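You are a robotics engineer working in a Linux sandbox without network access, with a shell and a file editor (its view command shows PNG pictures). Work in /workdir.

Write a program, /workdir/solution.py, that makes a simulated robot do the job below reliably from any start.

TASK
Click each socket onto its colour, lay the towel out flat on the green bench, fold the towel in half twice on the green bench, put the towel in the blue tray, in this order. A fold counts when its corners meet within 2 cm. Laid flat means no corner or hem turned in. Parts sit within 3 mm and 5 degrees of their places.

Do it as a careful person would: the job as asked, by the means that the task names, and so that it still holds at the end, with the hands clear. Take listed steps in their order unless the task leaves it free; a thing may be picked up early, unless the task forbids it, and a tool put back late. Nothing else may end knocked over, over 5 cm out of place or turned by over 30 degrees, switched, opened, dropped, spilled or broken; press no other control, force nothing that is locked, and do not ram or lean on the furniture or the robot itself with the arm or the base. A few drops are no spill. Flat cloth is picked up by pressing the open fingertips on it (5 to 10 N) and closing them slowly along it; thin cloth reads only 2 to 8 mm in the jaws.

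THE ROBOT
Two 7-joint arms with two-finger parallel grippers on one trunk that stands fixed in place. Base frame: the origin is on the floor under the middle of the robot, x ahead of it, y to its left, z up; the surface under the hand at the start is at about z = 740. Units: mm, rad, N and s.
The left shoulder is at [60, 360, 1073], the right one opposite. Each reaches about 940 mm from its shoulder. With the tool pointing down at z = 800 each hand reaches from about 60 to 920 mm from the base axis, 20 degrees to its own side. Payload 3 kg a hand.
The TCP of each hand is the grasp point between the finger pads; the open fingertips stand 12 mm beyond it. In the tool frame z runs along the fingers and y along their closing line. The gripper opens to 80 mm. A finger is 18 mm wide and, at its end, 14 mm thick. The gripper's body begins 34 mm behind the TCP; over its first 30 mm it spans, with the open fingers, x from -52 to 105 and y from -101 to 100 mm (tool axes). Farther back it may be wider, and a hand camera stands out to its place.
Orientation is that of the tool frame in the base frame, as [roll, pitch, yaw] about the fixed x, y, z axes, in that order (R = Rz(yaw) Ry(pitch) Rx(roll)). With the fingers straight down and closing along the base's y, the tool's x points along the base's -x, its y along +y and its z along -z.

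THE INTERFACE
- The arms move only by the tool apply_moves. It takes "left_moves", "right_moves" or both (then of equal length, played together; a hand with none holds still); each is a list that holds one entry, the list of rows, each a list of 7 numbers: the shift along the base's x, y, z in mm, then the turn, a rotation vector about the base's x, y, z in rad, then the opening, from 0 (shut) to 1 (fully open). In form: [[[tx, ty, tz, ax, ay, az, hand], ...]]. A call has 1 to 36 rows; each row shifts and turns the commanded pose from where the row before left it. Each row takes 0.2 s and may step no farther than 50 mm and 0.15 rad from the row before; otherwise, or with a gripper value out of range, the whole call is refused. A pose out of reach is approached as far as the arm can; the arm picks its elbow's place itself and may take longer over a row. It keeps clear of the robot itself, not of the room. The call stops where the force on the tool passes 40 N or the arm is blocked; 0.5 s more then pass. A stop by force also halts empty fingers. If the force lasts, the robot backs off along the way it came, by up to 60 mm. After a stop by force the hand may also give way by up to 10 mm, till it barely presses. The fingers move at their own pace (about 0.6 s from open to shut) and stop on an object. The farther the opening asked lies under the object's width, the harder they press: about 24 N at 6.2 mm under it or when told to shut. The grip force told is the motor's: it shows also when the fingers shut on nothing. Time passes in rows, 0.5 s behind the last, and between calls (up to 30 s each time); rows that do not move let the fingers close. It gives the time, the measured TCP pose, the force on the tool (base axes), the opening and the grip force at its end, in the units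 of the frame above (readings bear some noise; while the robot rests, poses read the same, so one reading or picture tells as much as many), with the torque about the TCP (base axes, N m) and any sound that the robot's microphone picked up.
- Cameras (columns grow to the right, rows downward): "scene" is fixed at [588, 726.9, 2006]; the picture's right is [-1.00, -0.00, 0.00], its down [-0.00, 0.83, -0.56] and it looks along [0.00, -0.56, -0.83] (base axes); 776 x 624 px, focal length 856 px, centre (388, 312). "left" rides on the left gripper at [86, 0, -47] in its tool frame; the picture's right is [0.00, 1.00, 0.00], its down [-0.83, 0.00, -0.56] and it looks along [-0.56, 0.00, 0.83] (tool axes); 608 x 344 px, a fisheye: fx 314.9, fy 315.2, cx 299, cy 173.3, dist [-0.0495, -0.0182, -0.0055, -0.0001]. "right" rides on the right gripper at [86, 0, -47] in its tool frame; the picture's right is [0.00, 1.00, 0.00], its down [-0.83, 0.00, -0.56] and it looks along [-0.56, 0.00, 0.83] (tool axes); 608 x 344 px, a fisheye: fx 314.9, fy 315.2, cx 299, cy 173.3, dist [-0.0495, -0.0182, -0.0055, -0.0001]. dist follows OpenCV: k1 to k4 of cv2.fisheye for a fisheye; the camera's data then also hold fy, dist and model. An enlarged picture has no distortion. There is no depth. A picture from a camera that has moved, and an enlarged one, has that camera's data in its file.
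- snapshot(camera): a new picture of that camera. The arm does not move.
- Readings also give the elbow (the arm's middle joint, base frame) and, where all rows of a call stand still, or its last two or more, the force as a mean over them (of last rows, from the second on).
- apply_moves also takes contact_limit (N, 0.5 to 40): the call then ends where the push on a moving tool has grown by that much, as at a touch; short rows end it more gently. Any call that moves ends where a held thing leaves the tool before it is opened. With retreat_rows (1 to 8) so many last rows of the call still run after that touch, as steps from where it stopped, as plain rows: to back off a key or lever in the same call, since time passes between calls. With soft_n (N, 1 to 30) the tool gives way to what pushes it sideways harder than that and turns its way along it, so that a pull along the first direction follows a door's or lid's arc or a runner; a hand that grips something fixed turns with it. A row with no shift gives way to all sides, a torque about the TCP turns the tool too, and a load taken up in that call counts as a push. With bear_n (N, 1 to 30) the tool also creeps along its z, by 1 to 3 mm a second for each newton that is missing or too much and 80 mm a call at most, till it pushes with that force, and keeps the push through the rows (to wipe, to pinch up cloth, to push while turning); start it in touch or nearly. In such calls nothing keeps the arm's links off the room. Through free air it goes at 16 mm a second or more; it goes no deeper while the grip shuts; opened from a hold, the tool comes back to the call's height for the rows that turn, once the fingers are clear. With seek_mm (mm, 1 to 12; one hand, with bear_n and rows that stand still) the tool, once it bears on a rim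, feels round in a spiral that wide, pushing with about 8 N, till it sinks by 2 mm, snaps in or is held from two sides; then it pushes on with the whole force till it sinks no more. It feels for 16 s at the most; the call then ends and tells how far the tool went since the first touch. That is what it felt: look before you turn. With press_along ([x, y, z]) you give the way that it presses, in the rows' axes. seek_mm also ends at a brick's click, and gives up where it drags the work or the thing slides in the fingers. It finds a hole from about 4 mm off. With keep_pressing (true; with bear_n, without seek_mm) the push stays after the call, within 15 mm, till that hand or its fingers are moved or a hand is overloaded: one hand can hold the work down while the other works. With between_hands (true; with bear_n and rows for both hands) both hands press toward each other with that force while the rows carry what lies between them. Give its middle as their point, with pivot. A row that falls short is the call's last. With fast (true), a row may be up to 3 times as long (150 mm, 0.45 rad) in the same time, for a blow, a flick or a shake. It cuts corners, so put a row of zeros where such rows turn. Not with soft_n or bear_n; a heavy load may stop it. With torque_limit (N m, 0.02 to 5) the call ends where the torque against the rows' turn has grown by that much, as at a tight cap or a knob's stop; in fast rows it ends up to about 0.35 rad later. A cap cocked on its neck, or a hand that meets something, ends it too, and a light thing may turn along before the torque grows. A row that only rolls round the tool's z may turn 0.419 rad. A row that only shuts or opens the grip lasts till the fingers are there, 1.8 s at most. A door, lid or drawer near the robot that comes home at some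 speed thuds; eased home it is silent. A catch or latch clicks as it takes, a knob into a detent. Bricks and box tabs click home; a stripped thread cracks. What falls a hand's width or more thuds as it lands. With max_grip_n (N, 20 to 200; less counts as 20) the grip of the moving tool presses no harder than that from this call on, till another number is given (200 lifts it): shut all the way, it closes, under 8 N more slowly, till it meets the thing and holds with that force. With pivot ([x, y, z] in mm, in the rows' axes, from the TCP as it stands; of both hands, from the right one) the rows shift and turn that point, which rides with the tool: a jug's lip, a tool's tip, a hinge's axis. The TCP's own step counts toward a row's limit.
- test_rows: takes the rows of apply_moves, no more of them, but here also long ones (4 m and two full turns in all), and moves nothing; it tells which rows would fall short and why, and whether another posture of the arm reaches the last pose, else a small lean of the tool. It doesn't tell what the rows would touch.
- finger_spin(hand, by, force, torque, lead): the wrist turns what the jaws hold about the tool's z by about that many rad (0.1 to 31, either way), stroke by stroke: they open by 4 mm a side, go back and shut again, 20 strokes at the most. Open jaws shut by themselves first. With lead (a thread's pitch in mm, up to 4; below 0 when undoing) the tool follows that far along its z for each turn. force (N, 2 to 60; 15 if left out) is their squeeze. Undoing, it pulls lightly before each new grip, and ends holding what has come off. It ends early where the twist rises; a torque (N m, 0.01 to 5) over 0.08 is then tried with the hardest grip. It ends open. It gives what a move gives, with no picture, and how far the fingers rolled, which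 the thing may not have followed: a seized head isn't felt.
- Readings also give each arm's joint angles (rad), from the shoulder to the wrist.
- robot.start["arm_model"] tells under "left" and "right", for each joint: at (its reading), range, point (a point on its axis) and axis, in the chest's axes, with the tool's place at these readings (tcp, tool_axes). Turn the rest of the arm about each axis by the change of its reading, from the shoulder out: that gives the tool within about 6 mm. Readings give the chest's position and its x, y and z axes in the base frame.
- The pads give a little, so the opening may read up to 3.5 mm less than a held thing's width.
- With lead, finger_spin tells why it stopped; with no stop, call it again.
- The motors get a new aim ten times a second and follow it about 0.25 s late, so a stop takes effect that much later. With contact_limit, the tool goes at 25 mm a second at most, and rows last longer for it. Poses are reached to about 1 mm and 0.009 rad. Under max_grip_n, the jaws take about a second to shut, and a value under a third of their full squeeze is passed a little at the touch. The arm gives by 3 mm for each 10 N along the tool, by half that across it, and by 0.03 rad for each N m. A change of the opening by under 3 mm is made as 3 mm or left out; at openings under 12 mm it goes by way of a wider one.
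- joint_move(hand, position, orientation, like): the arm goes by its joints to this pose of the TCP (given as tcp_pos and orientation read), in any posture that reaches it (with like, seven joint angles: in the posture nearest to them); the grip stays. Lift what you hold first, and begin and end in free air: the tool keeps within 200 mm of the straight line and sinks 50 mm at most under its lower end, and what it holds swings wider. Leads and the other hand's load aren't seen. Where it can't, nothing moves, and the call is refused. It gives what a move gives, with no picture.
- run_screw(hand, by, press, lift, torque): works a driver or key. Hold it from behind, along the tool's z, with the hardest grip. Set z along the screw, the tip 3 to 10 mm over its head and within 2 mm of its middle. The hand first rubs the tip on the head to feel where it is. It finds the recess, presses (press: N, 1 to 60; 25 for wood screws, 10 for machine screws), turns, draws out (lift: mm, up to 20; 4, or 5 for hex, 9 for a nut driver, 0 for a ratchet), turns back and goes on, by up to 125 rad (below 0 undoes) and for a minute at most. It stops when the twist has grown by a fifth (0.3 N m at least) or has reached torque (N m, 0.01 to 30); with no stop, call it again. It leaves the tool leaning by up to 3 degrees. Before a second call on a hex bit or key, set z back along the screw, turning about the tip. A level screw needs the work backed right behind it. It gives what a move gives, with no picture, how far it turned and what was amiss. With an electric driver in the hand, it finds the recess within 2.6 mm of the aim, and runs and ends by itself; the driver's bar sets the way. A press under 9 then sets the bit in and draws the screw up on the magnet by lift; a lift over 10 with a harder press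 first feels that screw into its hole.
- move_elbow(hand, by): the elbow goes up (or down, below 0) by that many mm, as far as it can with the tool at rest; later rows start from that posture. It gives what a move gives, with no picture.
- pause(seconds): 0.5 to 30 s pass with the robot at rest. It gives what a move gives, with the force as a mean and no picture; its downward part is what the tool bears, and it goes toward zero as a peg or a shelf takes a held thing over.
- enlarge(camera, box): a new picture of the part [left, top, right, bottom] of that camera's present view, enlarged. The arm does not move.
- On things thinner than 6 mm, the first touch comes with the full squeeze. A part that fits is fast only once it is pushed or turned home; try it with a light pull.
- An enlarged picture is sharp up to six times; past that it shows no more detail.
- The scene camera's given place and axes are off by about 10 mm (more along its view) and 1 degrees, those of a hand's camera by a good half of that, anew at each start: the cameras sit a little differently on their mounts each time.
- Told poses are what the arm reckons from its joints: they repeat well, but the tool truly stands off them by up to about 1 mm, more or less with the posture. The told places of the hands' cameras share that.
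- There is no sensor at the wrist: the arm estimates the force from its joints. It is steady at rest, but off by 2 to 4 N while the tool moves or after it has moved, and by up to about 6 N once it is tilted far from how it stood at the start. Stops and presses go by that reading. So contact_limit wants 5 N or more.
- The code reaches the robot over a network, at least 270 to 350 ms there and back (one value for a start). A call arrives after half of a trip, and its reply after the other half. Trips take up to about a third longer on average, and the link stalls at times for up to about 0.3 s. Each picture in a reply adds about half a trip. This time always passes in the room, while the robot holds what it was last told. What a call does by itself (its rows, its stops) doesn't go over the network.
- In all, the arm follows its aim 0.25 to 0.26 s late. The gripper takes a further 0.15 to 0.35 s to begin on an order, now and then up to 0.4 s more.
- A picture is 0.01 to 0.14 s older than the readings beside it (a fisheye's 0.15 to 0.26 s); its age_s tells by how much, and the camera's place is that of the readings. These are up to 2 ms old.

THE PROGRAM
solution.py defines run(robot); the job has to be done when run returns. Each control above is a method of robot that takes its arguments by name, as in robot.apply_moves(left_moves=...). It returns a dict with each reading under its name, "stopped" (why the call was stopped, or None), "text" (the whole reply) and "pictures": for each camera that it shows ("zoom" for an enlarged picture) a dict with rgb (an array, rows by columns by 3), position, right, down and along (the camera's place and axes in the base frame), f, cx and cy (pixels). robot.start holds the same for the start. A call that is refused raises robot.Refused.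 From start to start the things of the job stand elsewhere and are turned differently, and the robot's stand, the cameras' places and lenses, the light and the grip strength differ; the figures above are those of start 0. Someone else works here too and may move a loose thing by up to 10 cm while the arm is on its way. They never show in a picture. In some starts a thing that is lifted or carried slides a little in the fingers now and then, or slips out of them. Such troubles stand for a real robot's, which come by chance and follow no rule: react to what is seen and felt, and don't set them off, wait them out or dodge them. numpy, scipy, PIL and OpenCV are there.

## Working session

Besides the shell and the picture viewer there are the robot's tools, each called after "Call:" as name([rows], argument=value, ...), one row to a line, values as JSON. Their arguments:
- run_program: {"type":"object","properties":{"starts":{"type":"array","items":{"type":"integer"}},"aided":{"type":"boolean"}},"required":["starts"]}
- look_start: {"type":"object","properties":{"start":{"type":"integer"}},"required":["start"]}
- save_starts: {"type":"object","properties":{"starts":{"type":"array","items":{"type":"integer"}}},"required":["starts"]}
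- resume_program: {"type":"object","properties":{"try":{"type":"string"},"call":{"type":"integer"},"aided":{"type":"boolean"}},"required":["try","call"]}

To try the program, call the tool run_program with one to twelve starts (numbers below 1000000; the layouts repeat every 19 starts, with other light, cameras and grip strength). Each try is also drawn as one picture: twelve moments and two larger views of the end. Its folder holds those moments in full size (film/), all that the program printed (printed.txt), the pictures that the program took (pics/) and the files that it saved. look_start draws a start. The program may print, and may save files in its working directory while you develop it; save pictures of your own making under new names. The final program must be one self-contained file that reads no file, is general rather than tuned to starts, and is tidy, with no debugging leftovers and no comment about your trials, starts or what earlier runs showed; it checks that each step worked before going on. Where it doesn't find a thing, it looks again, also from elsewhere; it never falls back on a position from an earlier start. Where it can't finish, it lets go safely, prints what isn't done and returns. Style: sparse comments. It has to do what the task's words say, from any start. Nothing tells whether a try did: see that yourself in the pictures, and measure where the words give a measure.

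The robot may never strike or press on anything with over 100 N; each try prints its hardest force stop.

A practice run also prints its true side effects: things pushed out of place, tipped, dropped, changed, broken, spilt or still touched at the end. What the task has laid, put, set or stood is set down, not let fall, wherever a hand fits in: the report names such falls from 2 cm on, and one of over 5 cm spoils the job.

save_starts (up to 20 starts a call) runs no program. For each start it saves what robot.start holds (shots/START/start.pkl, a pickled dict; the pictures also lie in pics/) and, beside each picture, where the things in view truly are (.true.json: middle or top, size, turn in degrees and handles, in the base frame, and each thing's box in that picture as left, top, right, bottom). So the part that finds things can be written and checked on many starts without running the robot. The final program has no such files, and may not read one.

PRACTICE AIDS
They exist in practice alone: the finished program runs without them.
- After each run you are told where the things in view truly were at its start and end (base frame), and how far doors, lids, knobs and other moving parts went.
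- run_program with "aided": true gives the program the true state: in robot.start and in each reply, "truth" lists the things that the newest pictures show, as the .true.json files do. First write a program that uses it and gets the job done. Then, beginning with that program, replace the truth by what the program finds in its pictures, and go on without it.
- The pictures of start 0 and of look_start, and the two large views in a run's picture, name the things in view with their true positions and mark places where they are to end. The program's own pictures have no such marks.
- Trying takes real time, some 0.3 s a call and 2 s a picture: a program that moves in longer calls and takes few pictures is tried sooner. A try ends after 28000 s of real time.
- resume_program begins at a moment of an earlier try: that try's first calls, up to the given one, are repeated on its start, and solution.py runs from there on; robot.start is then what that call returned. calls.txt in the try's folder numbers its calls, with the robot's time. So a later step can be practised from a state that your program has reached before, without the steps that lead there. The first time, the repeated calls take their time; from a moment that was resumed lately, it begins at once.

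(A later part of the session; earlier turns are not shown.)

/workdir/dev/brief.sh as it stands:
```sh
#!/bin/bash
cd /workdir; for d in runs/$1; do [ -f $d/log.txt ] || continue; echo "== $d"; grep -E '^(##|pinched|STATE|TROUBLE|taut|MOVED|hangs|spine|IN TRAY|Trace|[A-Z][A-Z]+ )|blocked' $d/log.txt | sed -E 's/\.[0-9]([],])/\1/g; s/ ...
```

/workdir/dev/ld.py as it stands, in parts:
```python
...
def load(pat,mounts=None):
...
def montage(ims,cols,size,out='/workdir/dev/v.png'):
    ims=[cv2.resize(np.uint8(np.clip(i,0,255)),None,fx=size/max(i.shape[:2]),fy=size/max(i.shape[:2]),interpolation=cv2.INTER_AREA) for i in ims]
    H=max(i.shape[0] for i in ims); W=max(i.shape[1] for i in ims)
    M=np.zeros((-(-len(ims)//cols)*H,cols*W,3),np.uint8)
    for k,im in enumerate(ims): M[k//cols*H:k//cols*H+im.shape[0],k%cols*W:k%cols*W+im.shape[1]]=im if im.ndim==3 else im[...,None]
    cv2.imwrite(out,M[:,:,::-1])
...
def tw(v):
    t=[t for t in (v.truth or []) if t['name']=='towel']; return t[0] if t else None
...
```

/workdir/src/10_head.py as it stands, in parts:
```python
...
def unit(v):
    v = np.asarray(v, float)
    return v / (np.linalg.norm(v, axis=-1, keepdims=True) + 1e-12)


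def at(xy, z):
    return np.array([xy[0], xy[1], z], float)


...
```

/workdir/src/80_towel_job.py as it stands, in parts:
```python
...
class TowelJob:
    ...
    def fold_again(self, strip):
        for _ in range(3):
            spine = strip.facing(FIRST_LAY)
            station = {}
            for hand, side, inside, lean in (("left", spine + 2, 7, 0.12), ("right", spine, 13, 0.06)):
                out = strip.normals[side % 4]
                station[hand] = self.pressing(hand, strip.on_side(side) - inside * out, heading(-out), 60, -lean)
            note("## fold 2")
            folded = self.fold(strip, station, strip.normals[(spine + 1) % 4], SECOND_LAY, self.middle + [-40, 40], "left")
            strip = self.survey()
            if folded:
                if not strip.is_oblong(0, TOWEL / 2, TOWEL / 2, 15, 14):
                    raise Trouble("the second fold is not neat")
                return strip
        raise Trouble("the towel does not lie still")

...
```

```bash
cd /workdir && dev/brief.sh '042_start10' 170; for s in 0 1 2 3 6 7 8 12 14 16 18; do [ -d runs/042_start$s ] && echo -n "$s: " && grep -E '^## ' runs/042_start$s/log.txt | awk '{printf "%s%s ", $2, ($2=="fold"?$3:"")}' && echo; done; ls runs | grep 042
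```

```text
== runs/042_start10
STATE 0.44 open 0.46 z [1,1,1,14] d [166,134,324,253,148,410] [385,188,367,192] [66,80,31,17] [52,59,10,49]
## by one right [465,-84] 0.94 1:1
pinched (2.40)
STATE 0.49 open 0.50 z [1,3,1,1] d [367,193,244,227,177,398] [439,137,457,261] [4,7,70,139] [11,56,82,86]
## spread 1 (([496,-7] 0.15 3:56) ([679,-222] 0.77 0:0))
TROUBLE a hand did not get through: out of reach
STATE 0.49 open 0.50 z [1,3,1,1] d [367,193,244,227,177,398] [438,137,456,261] [4,7,70,139] [11,56,82,85]
## by one right [377,-427] 0.57 1:1
pinched (2.40)
STATE 0.36 open 0.38 z [1,1,1,1] d [331,263,161,108,69,393] [442,95,447,184] [46,27,34,89] [30,19,54,62]
## spread -1 (([456,-90] 0.08 3:110) ([391,-441] 0.71 1:1))
pinched (2.40 2.40)
taut 290.50 (2.40 2.40)
STATE 0.45 open 0.46 z [1,21,3,10] d [371,345,114,153,45,375] [260,372,257,349] [30,5,14,175] [9,2,123,123]
## spread -1 (([473,-123] 0.96 0:2) ([739,-378] 0.22 1:2))
pinched (0.80 1.60)
TROUBLE the towel slipped out of the fingers
STATE 0.31 open 0.33 z [1,36,6,1] d [280,313,44,91,68,356] [403,92,412,167] [65,28,37,45] [50,30,28,55]
## by one right [359,-396] 0.36 1:15
pinched (2.00)
STATE 0.26 open 0.28 z [17,22,3,1] d [318,257,129,26,110,338] [371,56,355,175] [61,6,51,17] [40,33,32,42]
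## spread -1 (([515,-157] 0.31 2:53) ([359,-423] 0.27 1:14))
pinched (4.40 7.60)
TROUBLE the towel slipped out of the fingers
STATE 0.25 open 0.27 z [14,2,11,1] d [320,280,78,16,68,325] [357,67,356,158] [64,2,44,35] [38,35,27,42]
## spread -1 (([513,-152] 0.15 2:16) ([353,-376] 0.29 1:3))
pinched (1.60 8.40)
TROUBLE the towel slipped out of the fingers
STATE 0.28 open 0.31 z [18,25,36,1] d [294,324,111,113,119,395] [353,34,412,198] [6,4,17,49] [18,11,27,24]
## by one right [639,-134] 0.90 3:0
pinched (1.60)
TROUBLE the towel slipped out of the fingers
STATE 0.29 open 0.31 z [7,5,32,1] d [299,335,104,112,118,400] [390,32,385,184] [32,10,12,24] [37,6,7,28]
## spread -1 (([547,-101] 0.62 2:27) ([374,-417] 0.35 1:2))
pinched (3.60 2.80)
taut 309.60 (3.20 2.80)
STATE 0.38 open 0.41 z [10,1,5,1] d [320,335,198,102,168,421] [231,463,43,404] [46,33,8,27] [17,17,19,35]
## spread 1 (([757,-3] 0.04 2:40) ([743,-367] 0.33 1:1))
pinched (3.20 2.80)
taut 268.10 (2.00 2.80)
STATE 0.75 open 0.75 z [3,9,1,26] d [329,328,359,185,376,460] [382,278,315,325] [12,31,6,3] [3,2,5,0]
## spread 1 (([738,-41] 0.78 2:1) ([749,-370] 0.15 1:2))
pinched (0.00 2.40)
pinched (2.80)
taut 270.11 (2.80 2.40)
STATE 0.79 open 0.79 z [3,11,1,24] d [340,357,363,187,384,479] [275,337,337,381] [23,4,3,9] [2.16,3.01,1.56,1.62]
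## spread 1 (([743,-25] 0.65 2:0) ([744,-374] 0.23 1:8))
pinched (2.40 3.60)
taut 253.61 (2.40 3.20)
STATE 0.78 open 0.78 z [2,10,1,24] d [333,344,364,200,394,471] [387,281,318,341] [15,21,4,7] [3,1,5,4]
## spread 1 (([742,-30] 0.60 2:0) ([752,-375] 0.18 1:2))
pinched (2.40 4.80)
taut 261.12 (2.40 4.80)
STATE 0.78 open 0.78 z [3,14,1,23] d [336,338,365,187,384,469] [382,272,330,337] [10,20,4,8] [1.69,1.74,3.46,2.93]
## spread 1 (([742,-26] 0.75 2:0) ([753,-364] 0.28 1:1))
pinched (2.80 3.60)
taut 255.80 (2.80 3.60)
STATE 0.80 open 0.79 z [2,11,4,23] d [340,343,359,201,387,478] [369,282,339,344] [9,21,2,2] [1,2,3,11]
## spread 1 (([736,-33] 0.39 2:1) ([765,-375] 0.26 1:0))
pinched (2.40 4.80)
taut 261.10 (2.40 4.40)
TROUBLE the towel would not lie flat
END open 0.68 z [7,18,4,23] d [329,337,351,196,412,438]
0: spread spread spread spread spread fold1 fold2 by spread spread spread sweep sweep fold1 fold2 
1: spread spread spread spread fold1 fold2 by spread spread fold1 fold2 
2: spread fold1 fold2 tow 
3: by spread spread spread fold1 fold2 tow 
6: spread spread spread fold1 fold2 by spread spread sweep fold1 fold2 
7: spread spread by spread spread sweep fold1 fold2 tow 
8: spread spread spread spread spread spread fold1 fold2 tow 
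12: spread spread by spread spread spread sweep fold1 by drag spread by spread drag spread sweep fold1 fold2 
14: spread spread spread fold1 fold2 tow 
18: spread spread fold1 fold2 tow 
042_start0
042_start1
042_start10
042_start12
042_start14
042_start18
042_start2
042_start3
042_start5
042_start6
042_start7
042_start8
```

```bash
cd /workdir && python3 dev/sv.py 042_start10 300 6 && cat dev/sv.py
```

```text
exec(open('/workdir/dev/ld.py').read())
# sv.py run[,run..] [size] [cols] : all surveys of these runs
ims=[]; size=int(sys.argv[2]) if len(sys.argv)>2 else 250; cols=int(sys.argv[3]) if len(sys.argv)>3 else 6
for pat in sys.argv[1].split(','):
  for d in sorted(glob.glob('/workdir/runs/'+pat+'*')):
    r=os.path.basename(d)
    for vs in surveys(r)[1:]:
        T=towel_of(vs)
        if T.share>0.05: ims.append(draw(T,1,r=240,text='%s %s %.2f'%(r.split('start')[1],os.path.basename(vs[0].name)[:4],T.share)))
montage(ims,cols,size)
```

View /workdir/dev/v.png

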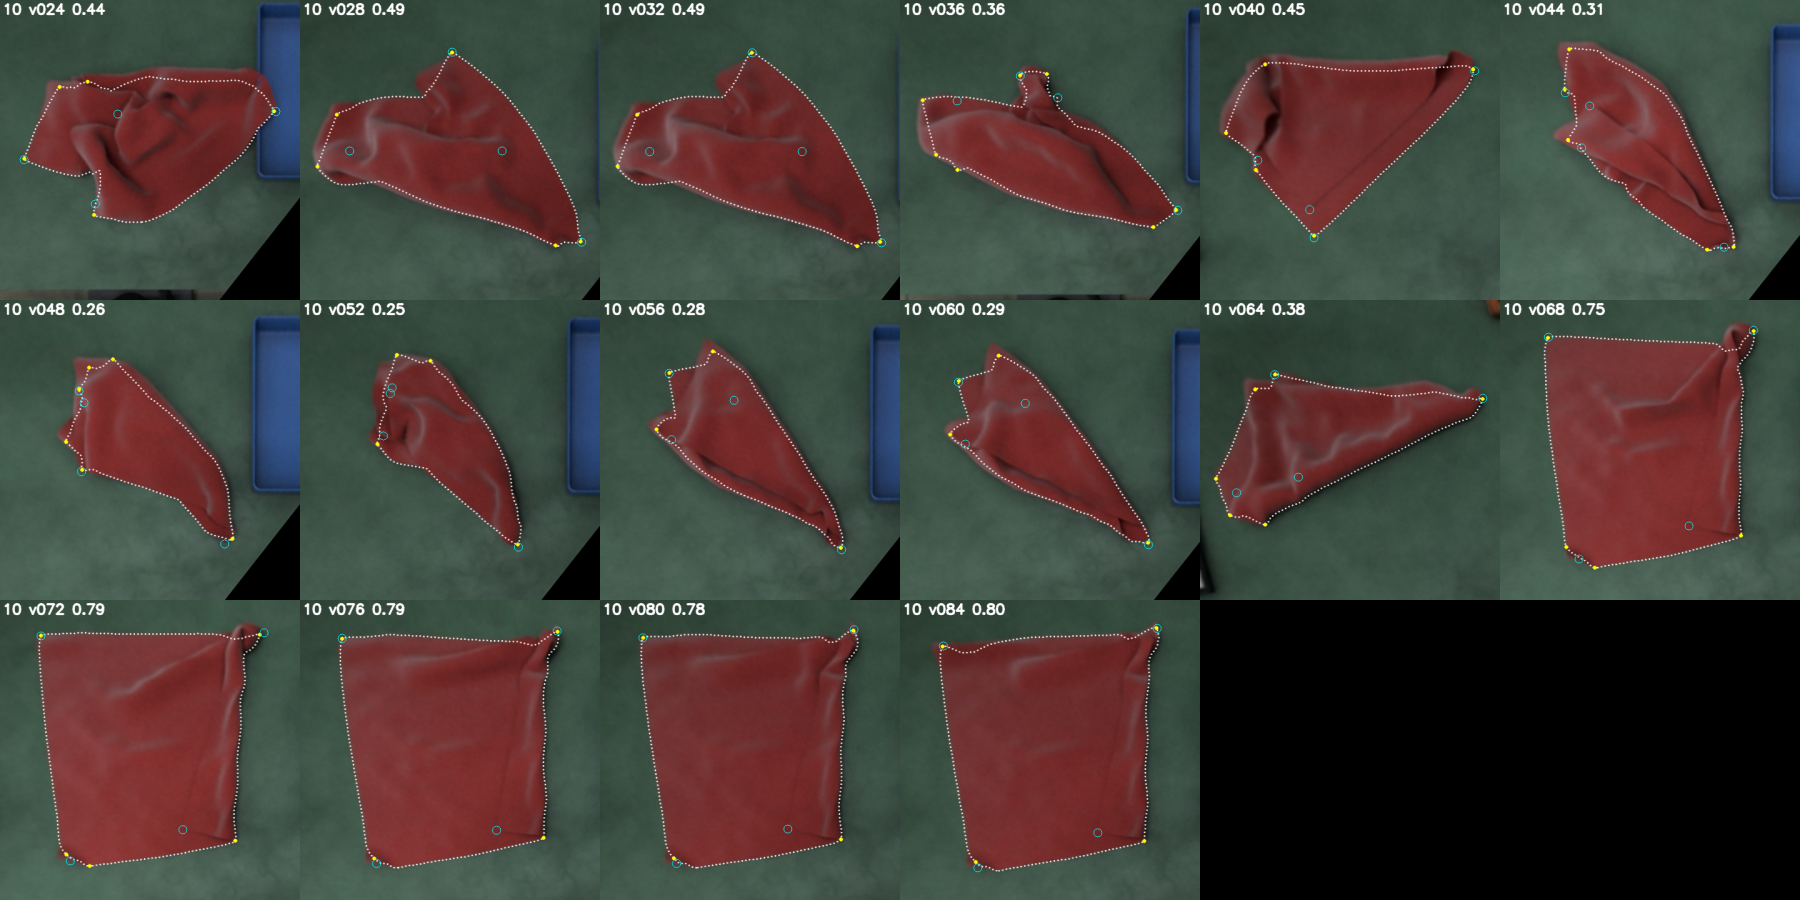

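```bash
cd /workdir && for s in 0 1 2 3 5 6 7 8 12 14 18; do echo "== $s"; grep -E '^(## fold|## tow|pinched|STATE|hangs|IN TRAY|TROUBLE|END|spine)' runs/042_start$s/log.txt | sed -E 's/\.[0-9]([],])/\1/g; s/, /,/g' | awk '/^## fold 1/{print prev; on=1} on{print} /TROUBLE|END/{on=0} {prev=$0}' | grep -v '^## ' | cut -c1-140; done
```

```text
== 0
STATE 1.02 open 0.99 z [1,7,1,1] d [374,372,374,366,524,526] [377,374,372,376] [2,5,2,3] [1.23,1.19,2.09,1.06]
pinched (2.50 3.10)
hangs (2.50 3.10) v049_fold open 0.08 z [20,19,20,19] d [8,370,13,372,375,367]
STATE 0.51 open 0.51 z [6,1,1,1] d [6,366,8,366,370,362] [186,382,182,372] [3,5,4,5] [0,1.53,0.87,1.92]
pinched (2.50 4.70)
hangs (2.50 4.30) v058_fold open 0.10 z [19,1,1,23] d [74,85,66,42,93,91]
STATE 0.29 open 0.31 z [1,2,3,1] d [99,89,58,26,77,105] [221,228,180,187] [1,44,3,5] [28,26,1,0]
TROUBLE the second fold is not neat
STATE 1.02 open 1.00 z [1,7,1,18] d [372,366,366,362,525,512] [376,375,374,370] [6,4,5,6] [0,1,4,1]
pinched (2.50 2.50)
hangs (2.50 2.50) v089_fold open 0.07 z [21,20,19,29] d [13,368,30,364,372,362]
STATE 0.51 open 0.51 z [5,4,1,24] d [3,367,25,359,366,360] [188,381,185,371] [3,9,2,5] [0.71,2.76,0.58,2.62]
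pinched (3.10 4.00)
hangs (2.80 4.00) v098_fold open 0.10 z [21,1,1,29] d [101,22,115,41,104,120]
STATE 0.27 open 0.28 z [1,1,1,18] d [95,24,96,29,107,89] [226,182,183,189] [21,12,0,3] [8,2,0,1]
TROUBLE the second fold is not neat
== 1
STATE 1.01 open 1.00 z [1,1,1,9] d [374,374,363,376,526,525] [380,376,368,371] [3,6,2,2] [1,2,1.75,0.84]
pinched (2.50 2.60)
hangs (2.50 2.50) v045_fold open 0.08 z [19,20,18,20] d [375,2,372,12,375,372]
STATE 0.52 open 0.52 z [4,1,2,10] d [370,4,370,6,371,369] [190,381,190,373] [3.86,3.63,3.05,3.68] [1.16,1.16,0.88,2.77]
pinched (2.30 3.60)
hangs (2.30 3.60) v054_fold open 0.10 z [1,1,20,22] d [83,107,46,47,72,116]
STATE 0.28 open 0.29 z [1,11,1,1] d [75,105,22,50,54,115] [201,192,190,189] [2,6,2,4] [29,11,0,1]
TROUBLE the second fold is not neat
STATE 1.00 open 0.98 z [16,1,5,17] d [366,371,365,357,516,517] [378,368,367,373] [4,7,4,4] [2.54,1.17,2.73,1]
pinched (2.30 2.50)
hangs (2.30 2.50) v077_fold open 0.09 z [22,17,19,20] d [27,370,15,371,372,370]
STATE 0.50 open 0.51 z [8,1,1,12] d [8,368,12,367,368,367] [185,379,185,372] [4,6,4,5] [0.78,3.84,0.51,1.34]
pinched (2.30 6.50)
hangs (2.30 6.40) v086_fold open 0.07 z [21,1,1,22] d [52,19,38,54,69,37]
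STATE 0.28 open 0.29 z [1,1,1,1] d [36,13,48,32,46,47] [202,195,185,196] [7,10,0,3] [7,7,0,1]
TROUBLE the second fold is not neat
== 2
STATE 1.01 open 1.00 z [1,13,1,1] d [373,366,373,374,522,528] [377,373,369,376] [4,4,1,2] [2.56,1,3.58,1.74]
pinched (2.60 2.50)
hangs (2.50 2.40) v034_fold open 0.08 z [17,23,19,19] d [23,373,14,374,370,378]
STATE 0.52 open 0.52 z [1,14,2,1] d [13,370,6,371,366,375] [188,381,189,374] [4,6,2,3] [0.67,1.83,0.34,1.93]
pinched (3.30 3.90)
hangs (3.20 3.90) v043_fold open 0.06 z [18,20,22,15] d [17,34,7,15,18,32]
STATE 0.26 open 0.27 z [3,17,1,1] d [15,25,15,3,14,16] [190,187,191,188] [7,4,4,5] [0.58,0.32,0.63,0.39]
spine 8.20
IN TRAY 0.25 open 0.26 z [7,20,5,5] d [21,26,7,2,6,22] [189,181,185,183] [5,3,1,5] [0.98,2.88,2.53,1.38] -22.86
END open 0.26 z [7,20,5,5] d [18,23,7,2,6,19]
== 3
STATE 1.01 open 0.98 z [4,4,9,1] d [361,374,370,373,520,524] [379,371,365,375] [6,4,2,1] [0.94,1.66,1.59,1.38]
pinched (2.60 2.60)
hangs (2.60 2.30) v045_fold open 0.08 z [21,20,19,22] d [372,21,361,6,368,365]
STATE 0.52 open 0.52 z [3,9,1,1] d [363,9,366,5,363,366] [189,381,188,371] [3,5,2,4] [0,1.16,0.49,2.15]
pinched (4.40 5.70)
hangs (4.40 5.70) v054_fold open 0.06 z [24,26,21,22] d [37,22,13,2,15,36]
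STATE 0.26 open 0.27 z [1,8,2,1] d [25,7,3,22,20,8] [190,185,190,188] [5,3,5,5] [0.83,0,1.06,0.93]
spine 8.80
IN TRAY 0.25 open 0.26 z [5,11,7,5] d [11,4,3,8,7,6] [192,181,181,180] [6,4,1,4] [0.76,0.29,2.35,0.65] -17.00
END open 0.26 z [5,11,7,5] d [11,4,3,8,6,6]
== 5
STATE 1.01 open 0.98 z [4,1,1,1] d [375,374,370,353,523,516] [377,372,366,375] [4,5,6,4] [1.46,0.91,3.51,2.04]
pinched (3.40 3.00)
hangs (3.00 3.00) v070_fold open 0.09 z [20,19,20,22] d [5,373,11,368,375,366]
STATE 0.51 open 0.52 z [4,1,1,1] d [3,366,7,362,368,360] [183,381,189,372] [3,6,7,6] [0.38,3.58,0.56,2.57]
pinched (2.30 4.20)
hangs (2.30 4.20) v079_fold open 0.09 z [23,1,1,25] d [82,74,56,26,65,97]
STATE 0.30 open 0.31 z [1,1,1,6] d [95,76,57,32,59,116] [209,207,183,223] [20,25,3,7] [23,8,1,4]
TROUBLE the second fold is not neat
STATE 1.01 open 0.99 z [3,2,1,1] d [377,366,359,374,526,518] [378,374,365,371] [4,4,6,1] [1.98,3.07,2.01,1.76]
pinched (3.80 3.00)
hangs (2.70 3.00) v102_fold open 0.08 z [19,21,20,19] d [373,30,368,11,379,363]
STATE 0.51 open 0.51 z [1,1,3,1] d [372,5,365,13,376,361] [190,378,184,374] [2,5,7,7] [1.19,1.15,0.59,2.89]
pinched (2.30 4.20)
hangs (2.30 4.20) v111_fold open 0.08 z [1,1,21,29] d [10,89,19,84,96,79]
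STATE 0.27 open 0.28 z [1,1,1,1] d [12,72,37,67,71,74] [202,188,184,197] [9,6,2,5] [4,5,1,0]
TROUBLE the second fold is not neat
== 6
STATE 1.01 open 1.00 z [15,5,1,1] d [361,373,377,368,521,524] [376,369,366,376] [5,2,5,0] [2,2,1.44,2.73]
pinched (3.20 2.60)
hangs (2.90 2.60) v041_fold open 0.09 z [24,23,19,19] d [368,18,373,13,373,368]
STATE 0.52 open 0.52 z [13,9,4,1] d [368,5,370,12,370,368] [187,378,191,371] [1,4,3,6] [0.38,0.74,0.59,2.26]
pinched (2.30 3.80)
hangs (2.30 3.80) v050_fold open 0.11 z [26,24,1,1] d [66,88,44,85,61,129]
STATE 0.27 open 0.29 z [1,4,1,1] d [39,67,49,84,83,90] [216,189,193,191] [5,34,6,4] [4,4,1,0]
TROUBLE the second fold is not neat
STATE 1.00 open 0.99 z [5,17,1,1] d [371,357,363,371,507,526] [372,376,370,365] [4,4,8,5] [3.46,0,4,1.32]
pinched (2.60 2.60)
hangs (2.60 2.60) v077_fold open 0.08 z [20,23,19,21] d [27,363,3,373,371,365]
STATE 0.50 open 0.51 z [1,19,1,2] d [19,365,6,373,369,368] [188,377,182,372] [5,8,6,6] [1,5,1,1]
pinched (2.30 4.10)
hangs (2.30 4.10) v086_fold open 0.08 z [1,30,19,1] d [63,39,66,54,69,88]
STATE 0.27 open 0.28 z [1,1,1,8] d [32,69,63,68,64,95] [189,187,189,216] [21,8,2,5] [19,3,0,4]
TROUBLE the second fold is not neat
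== 7
STATE 0.99 open 0.97 z [6,18,1,9] d [357,357,363,371,513,511] [367,370,371,370] [4,10,3,7] [2.59,3.14,2.27,1.63]
pinched (2.40 2.40)
hangs (2.40 2.40) v053_fold open 0.08 z [21,29,21,20] d [365,20,366,13,371,360]
STATE 0.50 open 0.51 z [1,1,2,9] d [356,24,364,10,369,352] [182,379,180,373] [6,3,2,3] [0.42,1.99,1.24,0.74]
pinched (4.90 4.20)
hangs (4.50 4.20) v062_fold open 0.06 z [16,30,23,24] d [18,26,35,17,21,21]
STATE 0.25 open 0.27 z [1,4,4,1] d [20,23,18,17,4,23] [189,183,188,186] [5,3,3,3] [1.16,0.28,0.73,0]
spine 13.60
IN TRAY 0.25 open 0.26 z [8,8,13,5] d [24,22,9,7,9,27] [192,182,184,191] [10,3,5,7] [1.24,1.03,3.59,0.84] -16.89
END open 0.26 z [8,8,12,5] d [23,20,8,7,9,25]
== 8
STATE 1.00 open 0.98 z [3,1,1,11] d [371,371,369,351,517,516] [375,374,365,374] [2,9,8,4] [4,1,3,1]
pinched (2.90 2.90)
hangs (2.70 2.70) v053_fold open 0.09 z [21,21,20,20] d [1,371,11,363,371,363]
STATE 0.51 open 0.51 z [3,2,1,10] d [1,370,13,361,369,362] [187,379,184,373] [5,3,4,8] [0.56,1.67,0.67,3.38]
pinched (4.20 3.60)
hangs (4.00 3.60) v062_fold open 0.06 z [21,17,20,33] d [8,23,18,44,29,38]
STATE 0.25 open 0.27 z [10,8,2,9] d [3,9,21,24,10,26] [189,184,188,185] [6,3,3,3] [0.39,0.38,0.61,0.79]
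spine 12.30
IN TRAY 0.26 open 0.26 z [16,14,9,12] d [17,6,13,4,15,17] [190,184,181,198] [10,4,3,3] [1.74,0.59,3.42,0.99] -17.27
END open 0.26 z [16,14,9,12] d [17,5,14,4,15,16]
== 12
STATE 1.00 open 0.98 z [1,12,15,1] d [368,363,351,373,521,508] [376,374,368,367] [7,6,9,7] [0.98,3.39,2,1.79]
pinched (2.60 2.40)
hangs (2.40 2.40) v058_fold open 0.10 z [20,25,26,22] d [369,38,362,10,372,359]
STATE 0.50 open 0.51 z [1,1,17,1] d [370,16,360,10,370,360] [189,376,180,375] [5,13,2,9] [1,4,0,2]
TROUBLE the first fold is not neat
STATE 1.00 open 0.98 z [10,1,1,12] d [353,368,369,367,524,507] [374,375,368,365] [3,9,6,5] [2.16,3.21,1.45,2.46]
pinched (2.60 2.40)
hangs (2.40 2.40) v101_fold open 0.09 z [21,23,25,23] d [364,13,367,30,377,354]
STATE 0.50 open 0.51 z [8,1,2,2] d [360,16,369,11,376,353] [180,380,183,375] [3,3,8,3] [0,4,0,1]
pinched (5.20 5.80)
hangs (2.20 5.60) v110_fold open 0.09 z [19,30,9,1] d [41,86,24,90,106,78]
STATE 0.28 open 0.29 z [4,6,1,1] d [41,74,22,73,75,84] [213,194,182,201] [6,16,2,4] [7,4,0,2]
TROUBLE the second fold is not neat
== 14
STATE 1.01 open 1.00 z [1,20,1,1] d [357,371,374,376,524,521] [380,372,367,372] [4,5,4,4] [0.93,3.37,2.37,1.63]
pinched (2.60 2.60)
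hangs (2.40 2.40) v041_fold open 0.09 z [21,26,19,20] d [364,24,371,8,372,364]
STATE 0.51 open 0.52 z [2,20,5,1] d [365,15,371,2,369,367] [187,378,187,370] [3.77,1.99,1.57,3.96] [1.01,0.58,0.26,0.79]
pinched (4.30 4.10)
hangs (3.80 4.10) v050_fold open 0.06 z [22,27,15,14] d [51,20,27,11,35,45]
STATE 0.26 open 0.27 z [1,23,6,1] d [26,19,9,20,26,23] [188,184,191,188] [5,12,2,4] [0.96,0.39,0.45,0]
spine 7.70
IN TRAY 0.26 open 0.26 z [5,25,12,6] d [21,20,6,12,14,24] [187,184,182,196] [9,4,4,4] [1.07,0.97,1,1.36] -20.36
END open 0.27 z [5,25,12,7] d [21,20,5,12,12,23]
== 18
STATE 1.01 open 0.98 z [1,1,1,8] d [373,376,364,373,521,529] [371,373,377,368] [3,3,6,0] [2.43,2.31,0.99,3.24]
pinched (2.30 2.60)
hangs (2.30 2.60) v037_fold open 0.07 z [20,19,19,21] d [371,7,373,19,370,374]
STATE 0.51 open 0.52 z [1,1,2,6] d [370,4,371,8,368,373] [188,378,188,374] [2.87,3.96,1.86,1.95] [0.53,1.15,1.11,0.93]
pinched (6.40 6.10)
hangs (6.10 3.50) v046_fold open 0.06 z [19,19,24,24] d [13,9,41,20,22,33]
STATE 0.25 open 0.27 z [3,4,6,1] d [7,4,13,13,9,15] [191,182,189,182] [4,3,3,1] [0.49,0.42,0.48,0.76]
spine 12.50
IN TRAY 0.25 open 0.27 z [7,11,10,6] d [4,20,9,11,19,13] [183,180,185,196] [8,6,6,6] [1,4,5,1] -16.00
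END open 0.27 z [7,11,10,6] d [5,20,10,11,20,11]
```

```bash
cd /workdir && cat dev/ld.py dev/mix.py dev/pics.py dev/state.py dev/x15.py; python3 - <<'E'
import pickle,glob
f=sorted(glob.glob('/workdir/runs/042_start2/v*.pkl'))[-1]
d=pickle.load(open(f,'rb'))
print([t for t in d['truth'] if t['name']=='towel'])
E
```

```text
import pickle,glob,os,sys,time
for f in sorted(glob.glob('/workdir/src/[0-9]*.py')): exec(compile(open(f).read(),f,'exec'))
def note(*a): print(*a)
np.set_printoptions(precision=2,suppress=True,linewidth=170)
def load(pat,mounts=None):
    out=[]
    for f in sorted(glob.glob('/workdir/runs/'+pat+'.pkl')):
        d=pickle.load(open(f,'rb'))
        if isinstance(d,dict):
            pic=d['pic']; pic['rgb']=cv2.imdecode(pic['rgb'],1); v=View(pic,d['camera'],mounts[d['camera']] if mounts else d['mount']); v.truth=d['truth']; v.now=d['now']
            v.free=np.unpackbits(d['free'])[:v.free.size].reshape(v.free.shape).astype(np.float32)
        else:
            pic,tr=d[:2]; cam='right' if ('R' in os.path.basename(f)) else 'left'
            v=View(pic,cam,mounts[cam] if mounts else np.zeros(6)); v.truth=tr
        v.name=f; out.append(v)
    return out
def montage(ims,cols,size,out='/workdir/dev/v.png'):
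    ims=[cv2.resize(np.uint8(np.clip(i,0,255)),None,fx=size/max(i.shape[:2]),fy=size/max(i.shape[:2]),interpolation=cv2.INTER_AREA) for i in ims]
    H=max(i.shape[0] for i in ims); W=max(i.shape[1] for i in ims)
    M=np.zeros((-(-len(ims)//cols)*H,cols*W,3),np.uint8)
    for k,im in enumerate(ims): M[k//cols*H:k//cols*H+im.shape[0],k%cols*W:k%cols*W+im.shape[1]]=im if im.ndim==3 else im[...,None]
    cv2.imwrite(out,M[:,:,::-1])
def dots(im,uv,col=(0,255,255),r=1):
    for p in np.clip(np.reshape(uv,(-1,2)),-999,9999): cv2.circle(im,(int(p[0]*16),int(p[1]*16)),int(r*16),col,-1,cv2.LINE_AA,4)
    return im
def surveys(run):
    vs=[v for v in load(run+'/v*_listcomp')+load(run+'/v*_views_round')]
    vs.sort(key=lambda v:v.name); out=[]; i=0
    num=lambda v:int(os.path.basename(v.name)[1:4])
    while i+3<len(vs):
        if [v.camera for v in vs[i:i+4]]==['left','right']*2 and num(vs[i+3])-num(vs[i])==3 and min(v.now[v.camera+'_tcp_pos'][2] for v in vs[i:i+4])>1000: out.append(vs[i:i+4]); i+=4
        else: i+=1
    return out
def tw(v):
    t=[t for t in (v.truth or []) if t['name']=='towel']; return t[0] if t else None
def mid_of(vs):
    return np.mean([(v.p+v.axes[:,2]*(BENCH-v.p[2])/v.axes[2,2])[:2] for v in vs],0)
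def towel_of(vs):
    T=Towel(vs,mid_of(vs)); T.views=vs; return T
def draw(T,k=0,r=260,marks=True,centre=None,text=None):
    im=np.uint8(T.maps[k][0]).copy(); g=T.grid
    if marks:
        dots(im,g.pixel(T.outline[::6]),(255,255,255),0.7)
        for t in T.tips(): dots(im,g.pixel(t.xy),(255,255,0),2.5)
        if tw(T.views[-1]):
            for n,c in enumerate(tw(T.views[-1])['own_corners']):
                u=g.pixel(np.array(c)); cv2.circle(im,(int(u[0]),int(u[1])),7,(0,255,255),1)
    u=np.clip(g.pixel((T.outline.min(0)+T.outline.max(0))/2 if centre is None else centre).astype(int),r,800-r)
    im=im[u[1]-r:u[1]+r,u[0]-r:u[0]+r][::-1,::-1].copy()
    if text: cv2.putText(im,text,(4,22),0,0.75,(255,255,255),2,cv2.LINE_AA)
    return im
exec(open('/workdir/dev/ld.py').read())
# mix.py [run] [size] [cols]: surveys and shots of a run in order
r=sys.argv[1] if len(sys.argv)>1 and sys.argv[1]!='-' else os.path.basename(sorted(glob.glob('/workdir/runs/*'))[-1])
it=[(v.name,v.img) for v in load(r+'/v*') if v.name.endswith(('shot.pkl','peek.pkl','fold.pkl')) and (v.camera=='scene')!=v.name.endswith('peek.pkl')]
for vs in surveys(r):
    T=towel_of(vs)
    if T.share>0.05: it.append((vs[0].name,draw(T,1,r=240,text='%s %.2f'%(os.path.basename(vs[0].name)[:4],T.share))))
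montage([i for _,i in sorted(it,key=lambda x:x[0])],int(sys.argv[3]) if len(sys.argv)>3 else 4,int(sys.argv[2]) if len(sys.argv)>2 else 380)
exec(open('/workdir/dev/ld.py').read())
r=os.path.basename(sorted(glob.glob('/workdir/runs/*'))[-1])
ims=[v.img for v in load(r+'/v*') if v.name.endswith(tuple(x+'.pkl' for x in sys.argv[1].split(','))) and (v.camera!='scene' or len(sys.argv)>4)]
montage(ims,int(sys.argv[3]) if len(sys.argv)>3 else 4,int(sys.argv[2]) if len(sys.argv)>2 else 330)
# state.py run call -> prints a restore() for resumed experiments
import sys,re,glob,pickle,numpy as np
sys.path.insert(0,'/workdir/dev'); from layouts import things
run=sys.argv[1]; call=int(sys.argv[2]); s=int(run.split('start')[1]); d=things(s%19)
m={}
for f in sorted(glob.glob(f'/workdir/runs/{run}/v*_views_round.pkl'))[:4]:
    x=pickle.load(open(f,'rb')); m[x['camera']]=x['mount'].tolist()
log=open(f'/workdir/runs/{run}/log.txt').read()
b=[float(x) for x in re.search(r'^bench (\S+) (\S+)',log,re.M).groups()]
k=re.search(r'^  #%d '%(call+1),log,re.M); tr=re.findall(r'^tray (\S+) (\S+)',log[:k.start()] if k else log,re.M)
r=d['socket rail']; bd=d['socket board']
print(f'''
def restore(robot):
    robot.start=dict(robot.start); robot.start['pictures']={{c:robot._r.snapshot(camera=c)['pictures'][c] for c in ('scene',)+HANDS}}
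    arms=Arms(robot); arms.mounts.update({{k:np.array(v) for k,v in {m}.items()}})
    job=TowelJob(arms,Rail(np.array({r['centre'][:2]}+[766.]),rot([0,0,np.radians({r['yaw']}+90)])),Rectangle({bd['centre'][:2]},np.radians({bd['yaw']}+90),(170,90)))
    job.near_edge,job.left_limit={b}; job.variant=0
    job.tray.place=Rectangle({tr[-1][0]},np.radians({tr[-1][1]}),TRAY); job.tray.moved=job.tray.place.middle-{tr[0][0]}; job.tray.turned=np.radians({tr[-1][1]}-{tr[0][1]})
    return arms,job
''')
def peek(job,hand,xy,out,name):
    arms=job.arms; yaw=min((wrist_angle(hand,xy,heading(out)+f) for f in (1.57,-1.57)),key=lambda w:w[1])[0]
    p,axes=arms.viewpoint(hand,at(xy,745),yaw,-0.1,170); arms.move({hand:[(at(arms.tcp(hand),max(arms.tcp(hand)[2],800)),),(p,axes,80)]})
    arms.look(hand,at(xy,745),55); arms.look('scene',at(job.middle,745),300); note('PEEK',name,truth(job))
def run(robot):
    arms,job=restore(robot); T=job.survey(); k=int(T.gaps.argmax()); c=T.corners[k]; out=unit(T.normals[k]+T.normals[k-1]); hand='left'
    peek(job,hand,c-25*out,out,'before')
    job.sweep(T,k); arms.park('right'); peek(job,hand,c-25*out,out,'swept')
    w=job.withdraw
    def slow(hands): arms.wait(30); w(hands)
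    job.withdraw=slow
    job.sweep(T,k); arms.park('right'); peek(job,hand,c-25*out,out,'held')
    arms.wait(20); peek(job,hand,c-25*out,out,'later')
    job.survey()
[{'name': 'towel', 'centre': [438.0, -403.0, 748.0], 'corners': [[340.0, -316.0, 745.0], [346.0, -501.0, 754.0], [528.0, -494.0, 761.0], [524.0, -309.0, 745.0]], 'top_z': 764.0, 'own_corners': [[524.0, -310.0, 747.0], [511.0, -310.0, 760.0], [528.0, -315.0, 745.0], [524.0, -309.0, 745.0]], 'lies_open': 0.26}]
```

```bash
cd /workdir && for s in 2 14 6 7 18 1 3; do dev/brief.sh "042_start$s" 150 | awk '/^## fold 1/{exit} {print}' | grep -v '^pinched' | sed -E 's/(d \[[^]]*\]).*/\1/'; done; python3 dev/sv.py 042_start2,042_start14,042_start7 300 6
```

```text
== runs/042_start2
STATE 0.51 open 0.52 z [1,1,4,39] d [166,215,360,276,208,438]
## spread -1 (([469,-84] 0.86 1:3) ([306,-225] 0.89 2:1))
taut 287.30 (2.80 2.80)
STATE 1.01 open 1.00 z [1,13,1,1] d [373,366,373,374,522,528]
== runs/042_start14
STATE 0.30 open 0.31 z [1,1,11,1] d [125,122,224,148,124,272]
## spread 1 (([486,-44] 0.40 1:3) ([396,-299] 0.86 3:2))
taut 400.50 (2.40 2.40)
STATE 0.67 open 0.68 z [1,1,1,1] d [254,375,371,314,154,515]
## spread -1 (([423,-211] 0.74 2:4) ([748,-362] 0.03 3:84))
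taut 287.21 (2.40 2.40)
STATE 0.87 open 0.87 z [1,1,23,2] d [372,348,327,246,495,410]
## spread -1 (([391,-56] 0.90 1:5) ([475,-417] 0.84 0:4))
taut 276.90 (2.20 2.60)
STATE 1.01 open 1.00 z [1,20,1,1] d [357,371,374,376,524,521]
== runs/042_start6
STATE 0.25 open 0.27 z [1,9,1,2] d [113,110,212,149,112,261]
## spread 1 (([555,-14] 0.17 1:50) ([438,-250] 0.88 3:2))
taut 384.30 (2.90 2.90)
STATE 0.67 open 0.67 z [1,13,1,1] d [269,369,373,301,147,517]
## spread -1 (([429,-174] 0.92 2:3) ([752,-323] 0.10 3:102))
taut 293.41 (2.60 2.60)
STATE 0.86 open 0.85 z [1,1,16,2] d [375,367,361,224,511,416]
## spread -1 (([388,-57] 0.89 1:3) ([477,-419] 0.88 0:1))
taut 287.70 (2.60 2.90)
STATE 1.01 open 1.00 z [15,5,1,1] d [361,373,377,368,521,524]
== runs/042_start7
STATE 0.20 open 0.21 z [1,2,1,3] d [118,83,211,121,109,239]
## spread 1 (([607,24] 0.31 1:42) ([450,-158] 0.89 3:2))
TROUBLE a hand did not get through with the towel
STATE 0.23 open 0.24 z [1,16,1,1] d [109,96,207,101,113,208]
## spread 1 (([563,39] 0.04 2:34) ([545,-180] 0.27 3:3))
taut 401.60 (1.40 2.10)
STATE 0.49 open 0.49 z [1,1,1,1] d [320,237,352,311,95,420]
## by one right [484,-194] 0.93 0:1
STATE 0.29 open 0.31 z [13,1,6,1] d [290,154,247,149,396,155]
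## spread -1 (([579,-50] 0.41 1:59) ([382,-334] 0.41 0:0))
taut 277.81 (3.80 2.40)
STATE 0.80 open 0.79 z [5,13,1,1] d [320,270,376,234,448,408]
## spread -1 (([493,46] 0.91 2:1) ([480,-327] 0.91 3:1))
taut 281.50 (2.40 2.40)
STATE 1.01 open 0.99 z [5,17,1,10] d [357,354,354,371,523,492]
## sweep left [390,-3] 23.92
STATE 0.99 open 0.97 z [6,18,1,9] d [357,357,363,371,513,511]
== runs/042_start18
STATE 0.22 open 0.24 z [1,1,2,7] d [127,96,218,137,103,264]
## spread 1 (([614,-62] 0.52 1:1) ([456,-271] 0.55 3:2))
taut 400.01 (3.80 2.00)
STATE 0.40 open 0.41 z [1,17,1,5] d [248,239,355,304,50,434]
## spread -1 (([521,-79] 0.94 2:1) ([703,-380] 0.67 3:1))
taut 283.20 (2.00 2.60)
STATE 1.01 open 0.98 z [1,1,1,8] d [373,376,364,373,521,529]
== runs/042_start1
STATE 0.29 open 0.30 z [1,6,1,6] d [121,108,226,155,122,273]
## spread 1 (([524,-105] 0.18 1:32) ([405,-349] 0.87 3:1))
taut 399.20 (2.00 2.40)
STATE 0.55 open 0.55 z [1,12,10,1] d [344,367,369,321,54,497]
## spread -1 (([442,-229] 0.67 2:2) ([726,-399] 0.03 3:79))
taut 294.91 (2.90 2.90)
STATE 0.90 open 0.89 z [1,1,17,9] d [377,366,353,277,512,455]
## spread -1 (([391,-76] 1.00 1:2) ([437,-448] 1.00 0:1))
taut 284.01 (2.90 2.40)
STATE 0.93 open 0.92 z [20,6,10,1] d [361,308,372,358,507,482]
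## spread -1 (([423,-11] 1.00 2:1) ([390,-381] 1.00 3:4))
taut 281.90 (2.80 2.80)
STATE 1.01 open 1.00 z [1,1,1,9] d [374,374,363,376,526,525]
== runs/042_start3
STATE 0.20 open 0.21 z [1,5,1,1] d [112,117,192,112,130,222]
## by one right [367,-240] 0.91 3:1
STATE 0.39 open 0.41 z [1,1,1,1] d [242,156,308,223,93,463]
## spread 1 (([624,-215] 0.02 2:67) ([355,-382] 0.26 3:1))
taut 259.61 (2.90 2.90)
STATE 0.61 open 0.61 z [11,4,8,1] d [74,189,363,338,240,376]
## spread -1 (([428,-163] 0.82 2:2) ([740,-345] 0.77 3:0))
taut 280.21 (2.60 2.10)
STATE 0.99 open 0.97 z [1,4,1,26] d [373,369,323,358,503,501]
## spread -1 (([388,37] 1.00 1:1) ([351,-333] 1.00 0:1))
taut 278.00 (2.60 2.10)
STATE 1.01 open 0.98 z [4,4,9,1] d [361,374,370,373,520,524]
```

View /workdir/dev/v.png

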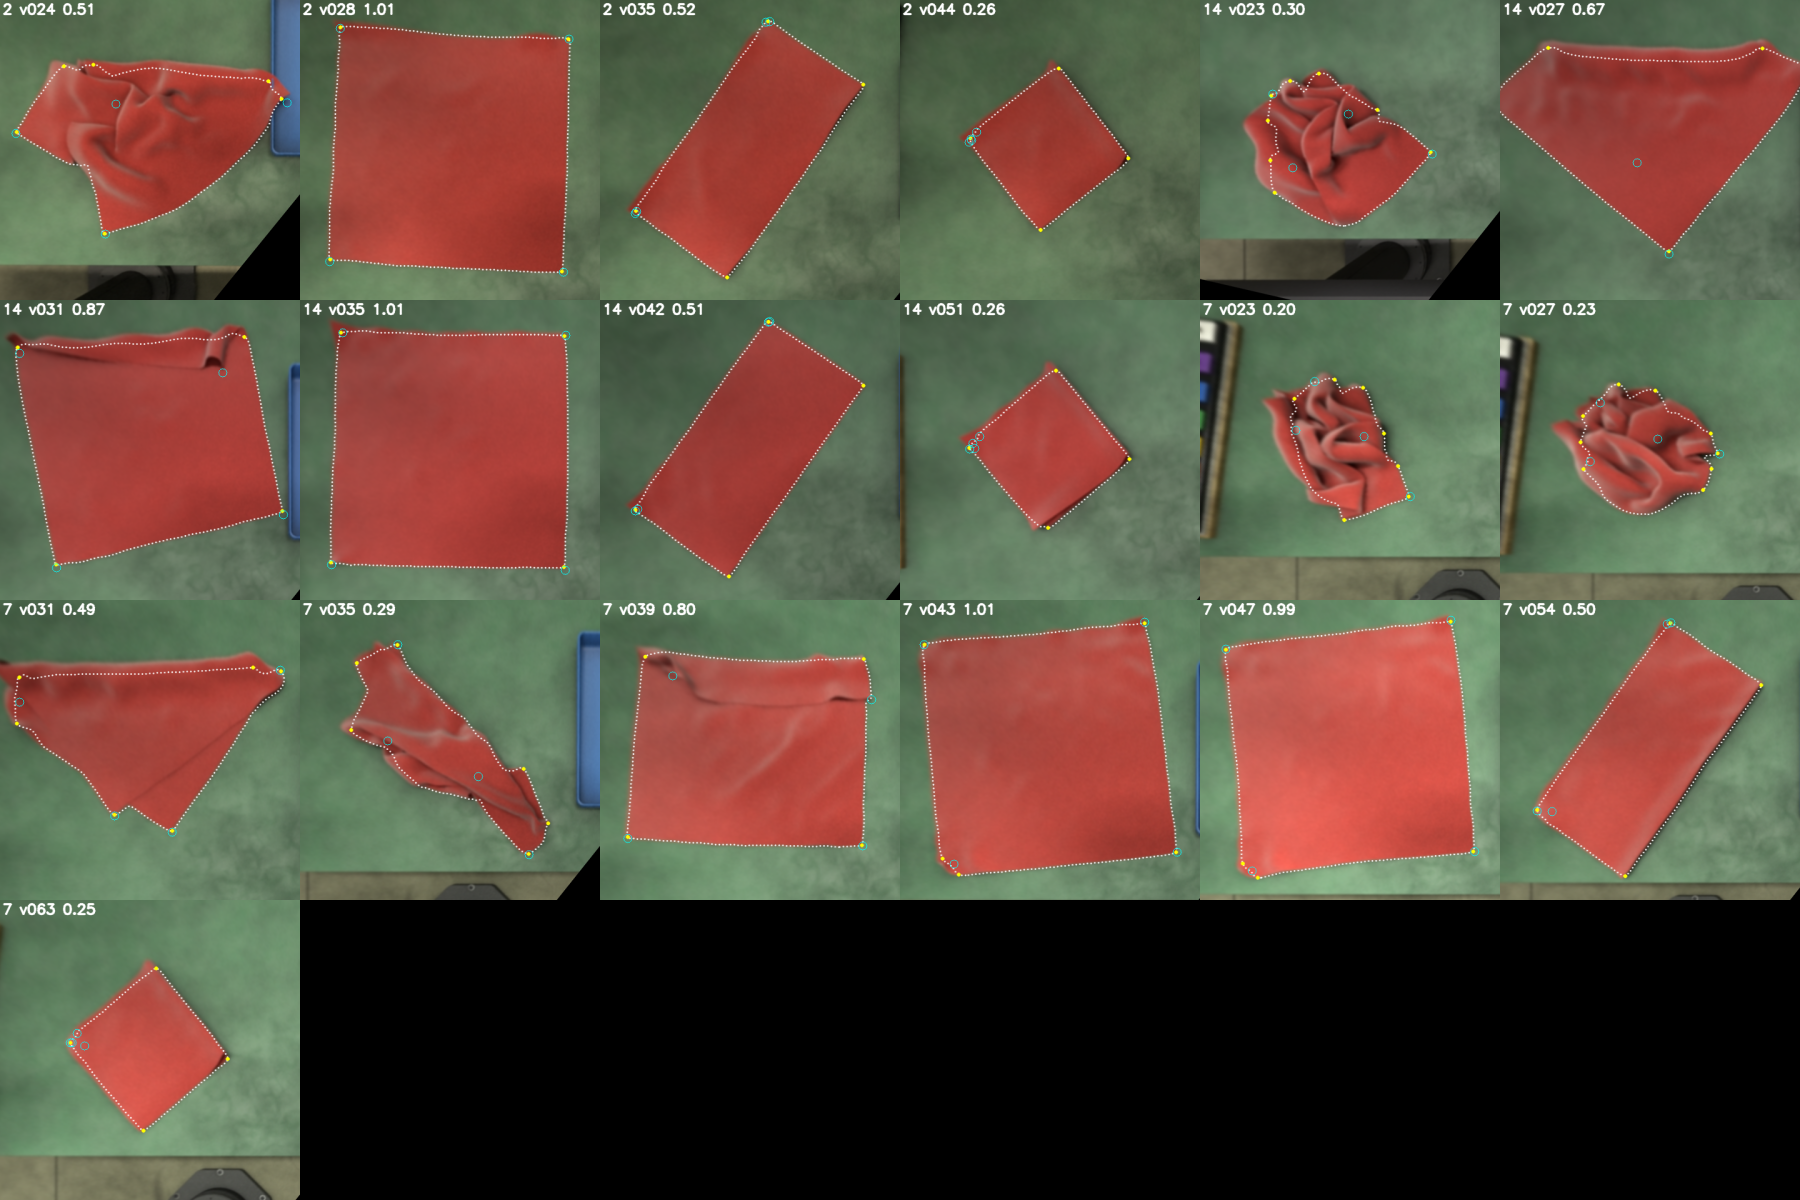

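```bash
cd /workdir && cat > dev/q.py <<'E'
exec(open('/workdir/dev/ld.py').read())
import re
ims=[]
for s in (0,1,2,3,5,6,7,8,12,14,18):
    r='042_start%d'%s; log=open('runs/%s/log.txt'%r).read()
    for blk in log.split('## fold 2')[1:]:
        names=re.findall(r'(v\d+_\w+) left',blk)[:2]
        w=re.search(r'pinched \((\S+) (\S+)\)',blk).group(1)
        v0=load(r+'/'+names[0])[0]; v=load(r+'/'+names[1])[0]
        C=np.array(tw(v0)['own_corners']); p=np.array(v.now['left_tcp_pos'])
        axes=Rotation.from_euler('xyz',v.now['left_orientation']).as_matrix(); out=unit(at(axes[:,0],0))
        print(s,w,'tcp z',p[2],'corner offsets outward',((C-p)@out).round().tolist(),'z',(C[:,2]-740).tolist(),'along',((C-p)@axes[:,1]).round().tolist())
        for x in (v0,v):
            im=np.uint8(x.img).copy(); cv2.putText(im,'%d %s'%(s,w),(10,50),0,1.8,(255,255,255),4); ims.append(im)
montage(ims,8,225)
E
python3 dev/q.py
```

```text
0 2.50 tcp z 755.0 corner offsets outward [6.0, 4.0, 0.0, 8.0] z [6.0, 1.0, 1.0, 1.0] along [-186.0, -182.0, 184.0, 180.0]
0 3.10 tcp z 755.3 corner offsets outward [3.0, 0.0, 5.0, -2.0] z [5.0, 4.0, 1.0, 24.0] along [183.0, 184.0, -183.0, -176.0]
1 2.30 tcp z 755.2 corner offsets outward [4.0, 0.0, 5.0, 7.0] z [4.0, 1.0, 2.0, 10.0] along [186.0, -185.0, -186.0, 185.0]
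1 2.30 tcp z 755.1 corner offsets outward [7.0, 2.0, 2.0, 9.0] z [8.0, 1.0, 1.0, 12.0] along [-186.0, -186.0, 183.0, 182.0]
2 3.30 tcp z 755.1 corner offsets outward [5.0, 5.0, 6.0, 1.0] z [1.0, 14.0, 2.0, 1.0] along [-186.0, -189.0, 181.0, 186.0]
3 4.40 tcp z 755.6 corner offsets outward [9.0, 10.0, 5.0, 5.0] z [3.0, 9.0, 1.0, 1.0] along [179.0, -184.0, -185.0, 182.0]
5 2.30 tcp z 755.1 corner offsets outward [8.0, 7.0, 1.0, 5.0] z [4.0, 1.0, 1.0, 1.0] along [-183.0, -181.0, 186.0, 180.0]
5 2.30 tcp z 755.0 corner offsets outward [-1.0, 3.0, 6.0, 7.0] z [1.0, 1.0, 3.0, 1.0] along [188.0, -185.0, -189.0, 176.0]
6 2.30 tcp z 755.0 corner offsets outward [0.0, 6.0, 4.0, 0.0] z [13.0, 9.0, 4.0, 1.0] along [183.0, -185.0, -187.0, 183.0]
6 2.30 tcp z 755.2 corner offsets outward [1.0, 7.0, 6.0, 1.0] z [1.0, 19.0, 1.0, 2.0] along [184.0, 180.0, -185.0, -189.0]
7 4.90 tcp z 753.8 corner offsets outward [5.0, -16.0, 4.0, 8.0] z [1.0, 1.0, 2.0, 9.0] along [185.0, -171.0, -184.0, 180.0]
8 4.20 tcp z 755.3 corner offsets outward [2.0, 2.0, -3.0, 2.0] z [3.0, 2.0, 1.0, 10.0] along [-187.0, -188.0, 183.0, 175.0]
12 5.20 tcp z 754.5 corner offsets outward [4.0, 5.0, 3.0, -3.0] z [8.0, 1.0, 2.0, 2.0] along [-189.0, 171.0, 187.0, -182.0]
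14 4.30 tcp z 754.6 corner offsets outward [3.0, 2.0, 3.0, 2.0] z [2.0, 20.0, 5.0, 1.0] along [183.0, -182.0, -186.0, 185.0]
18 6.40 tcp z 755.8 corner offsets outward [4.0, 6.0, 10.0, 10.0] z [1.0, 1.0, 2.0, 6.0] along [184.0, -186.0, -184.0, 187.0]
```

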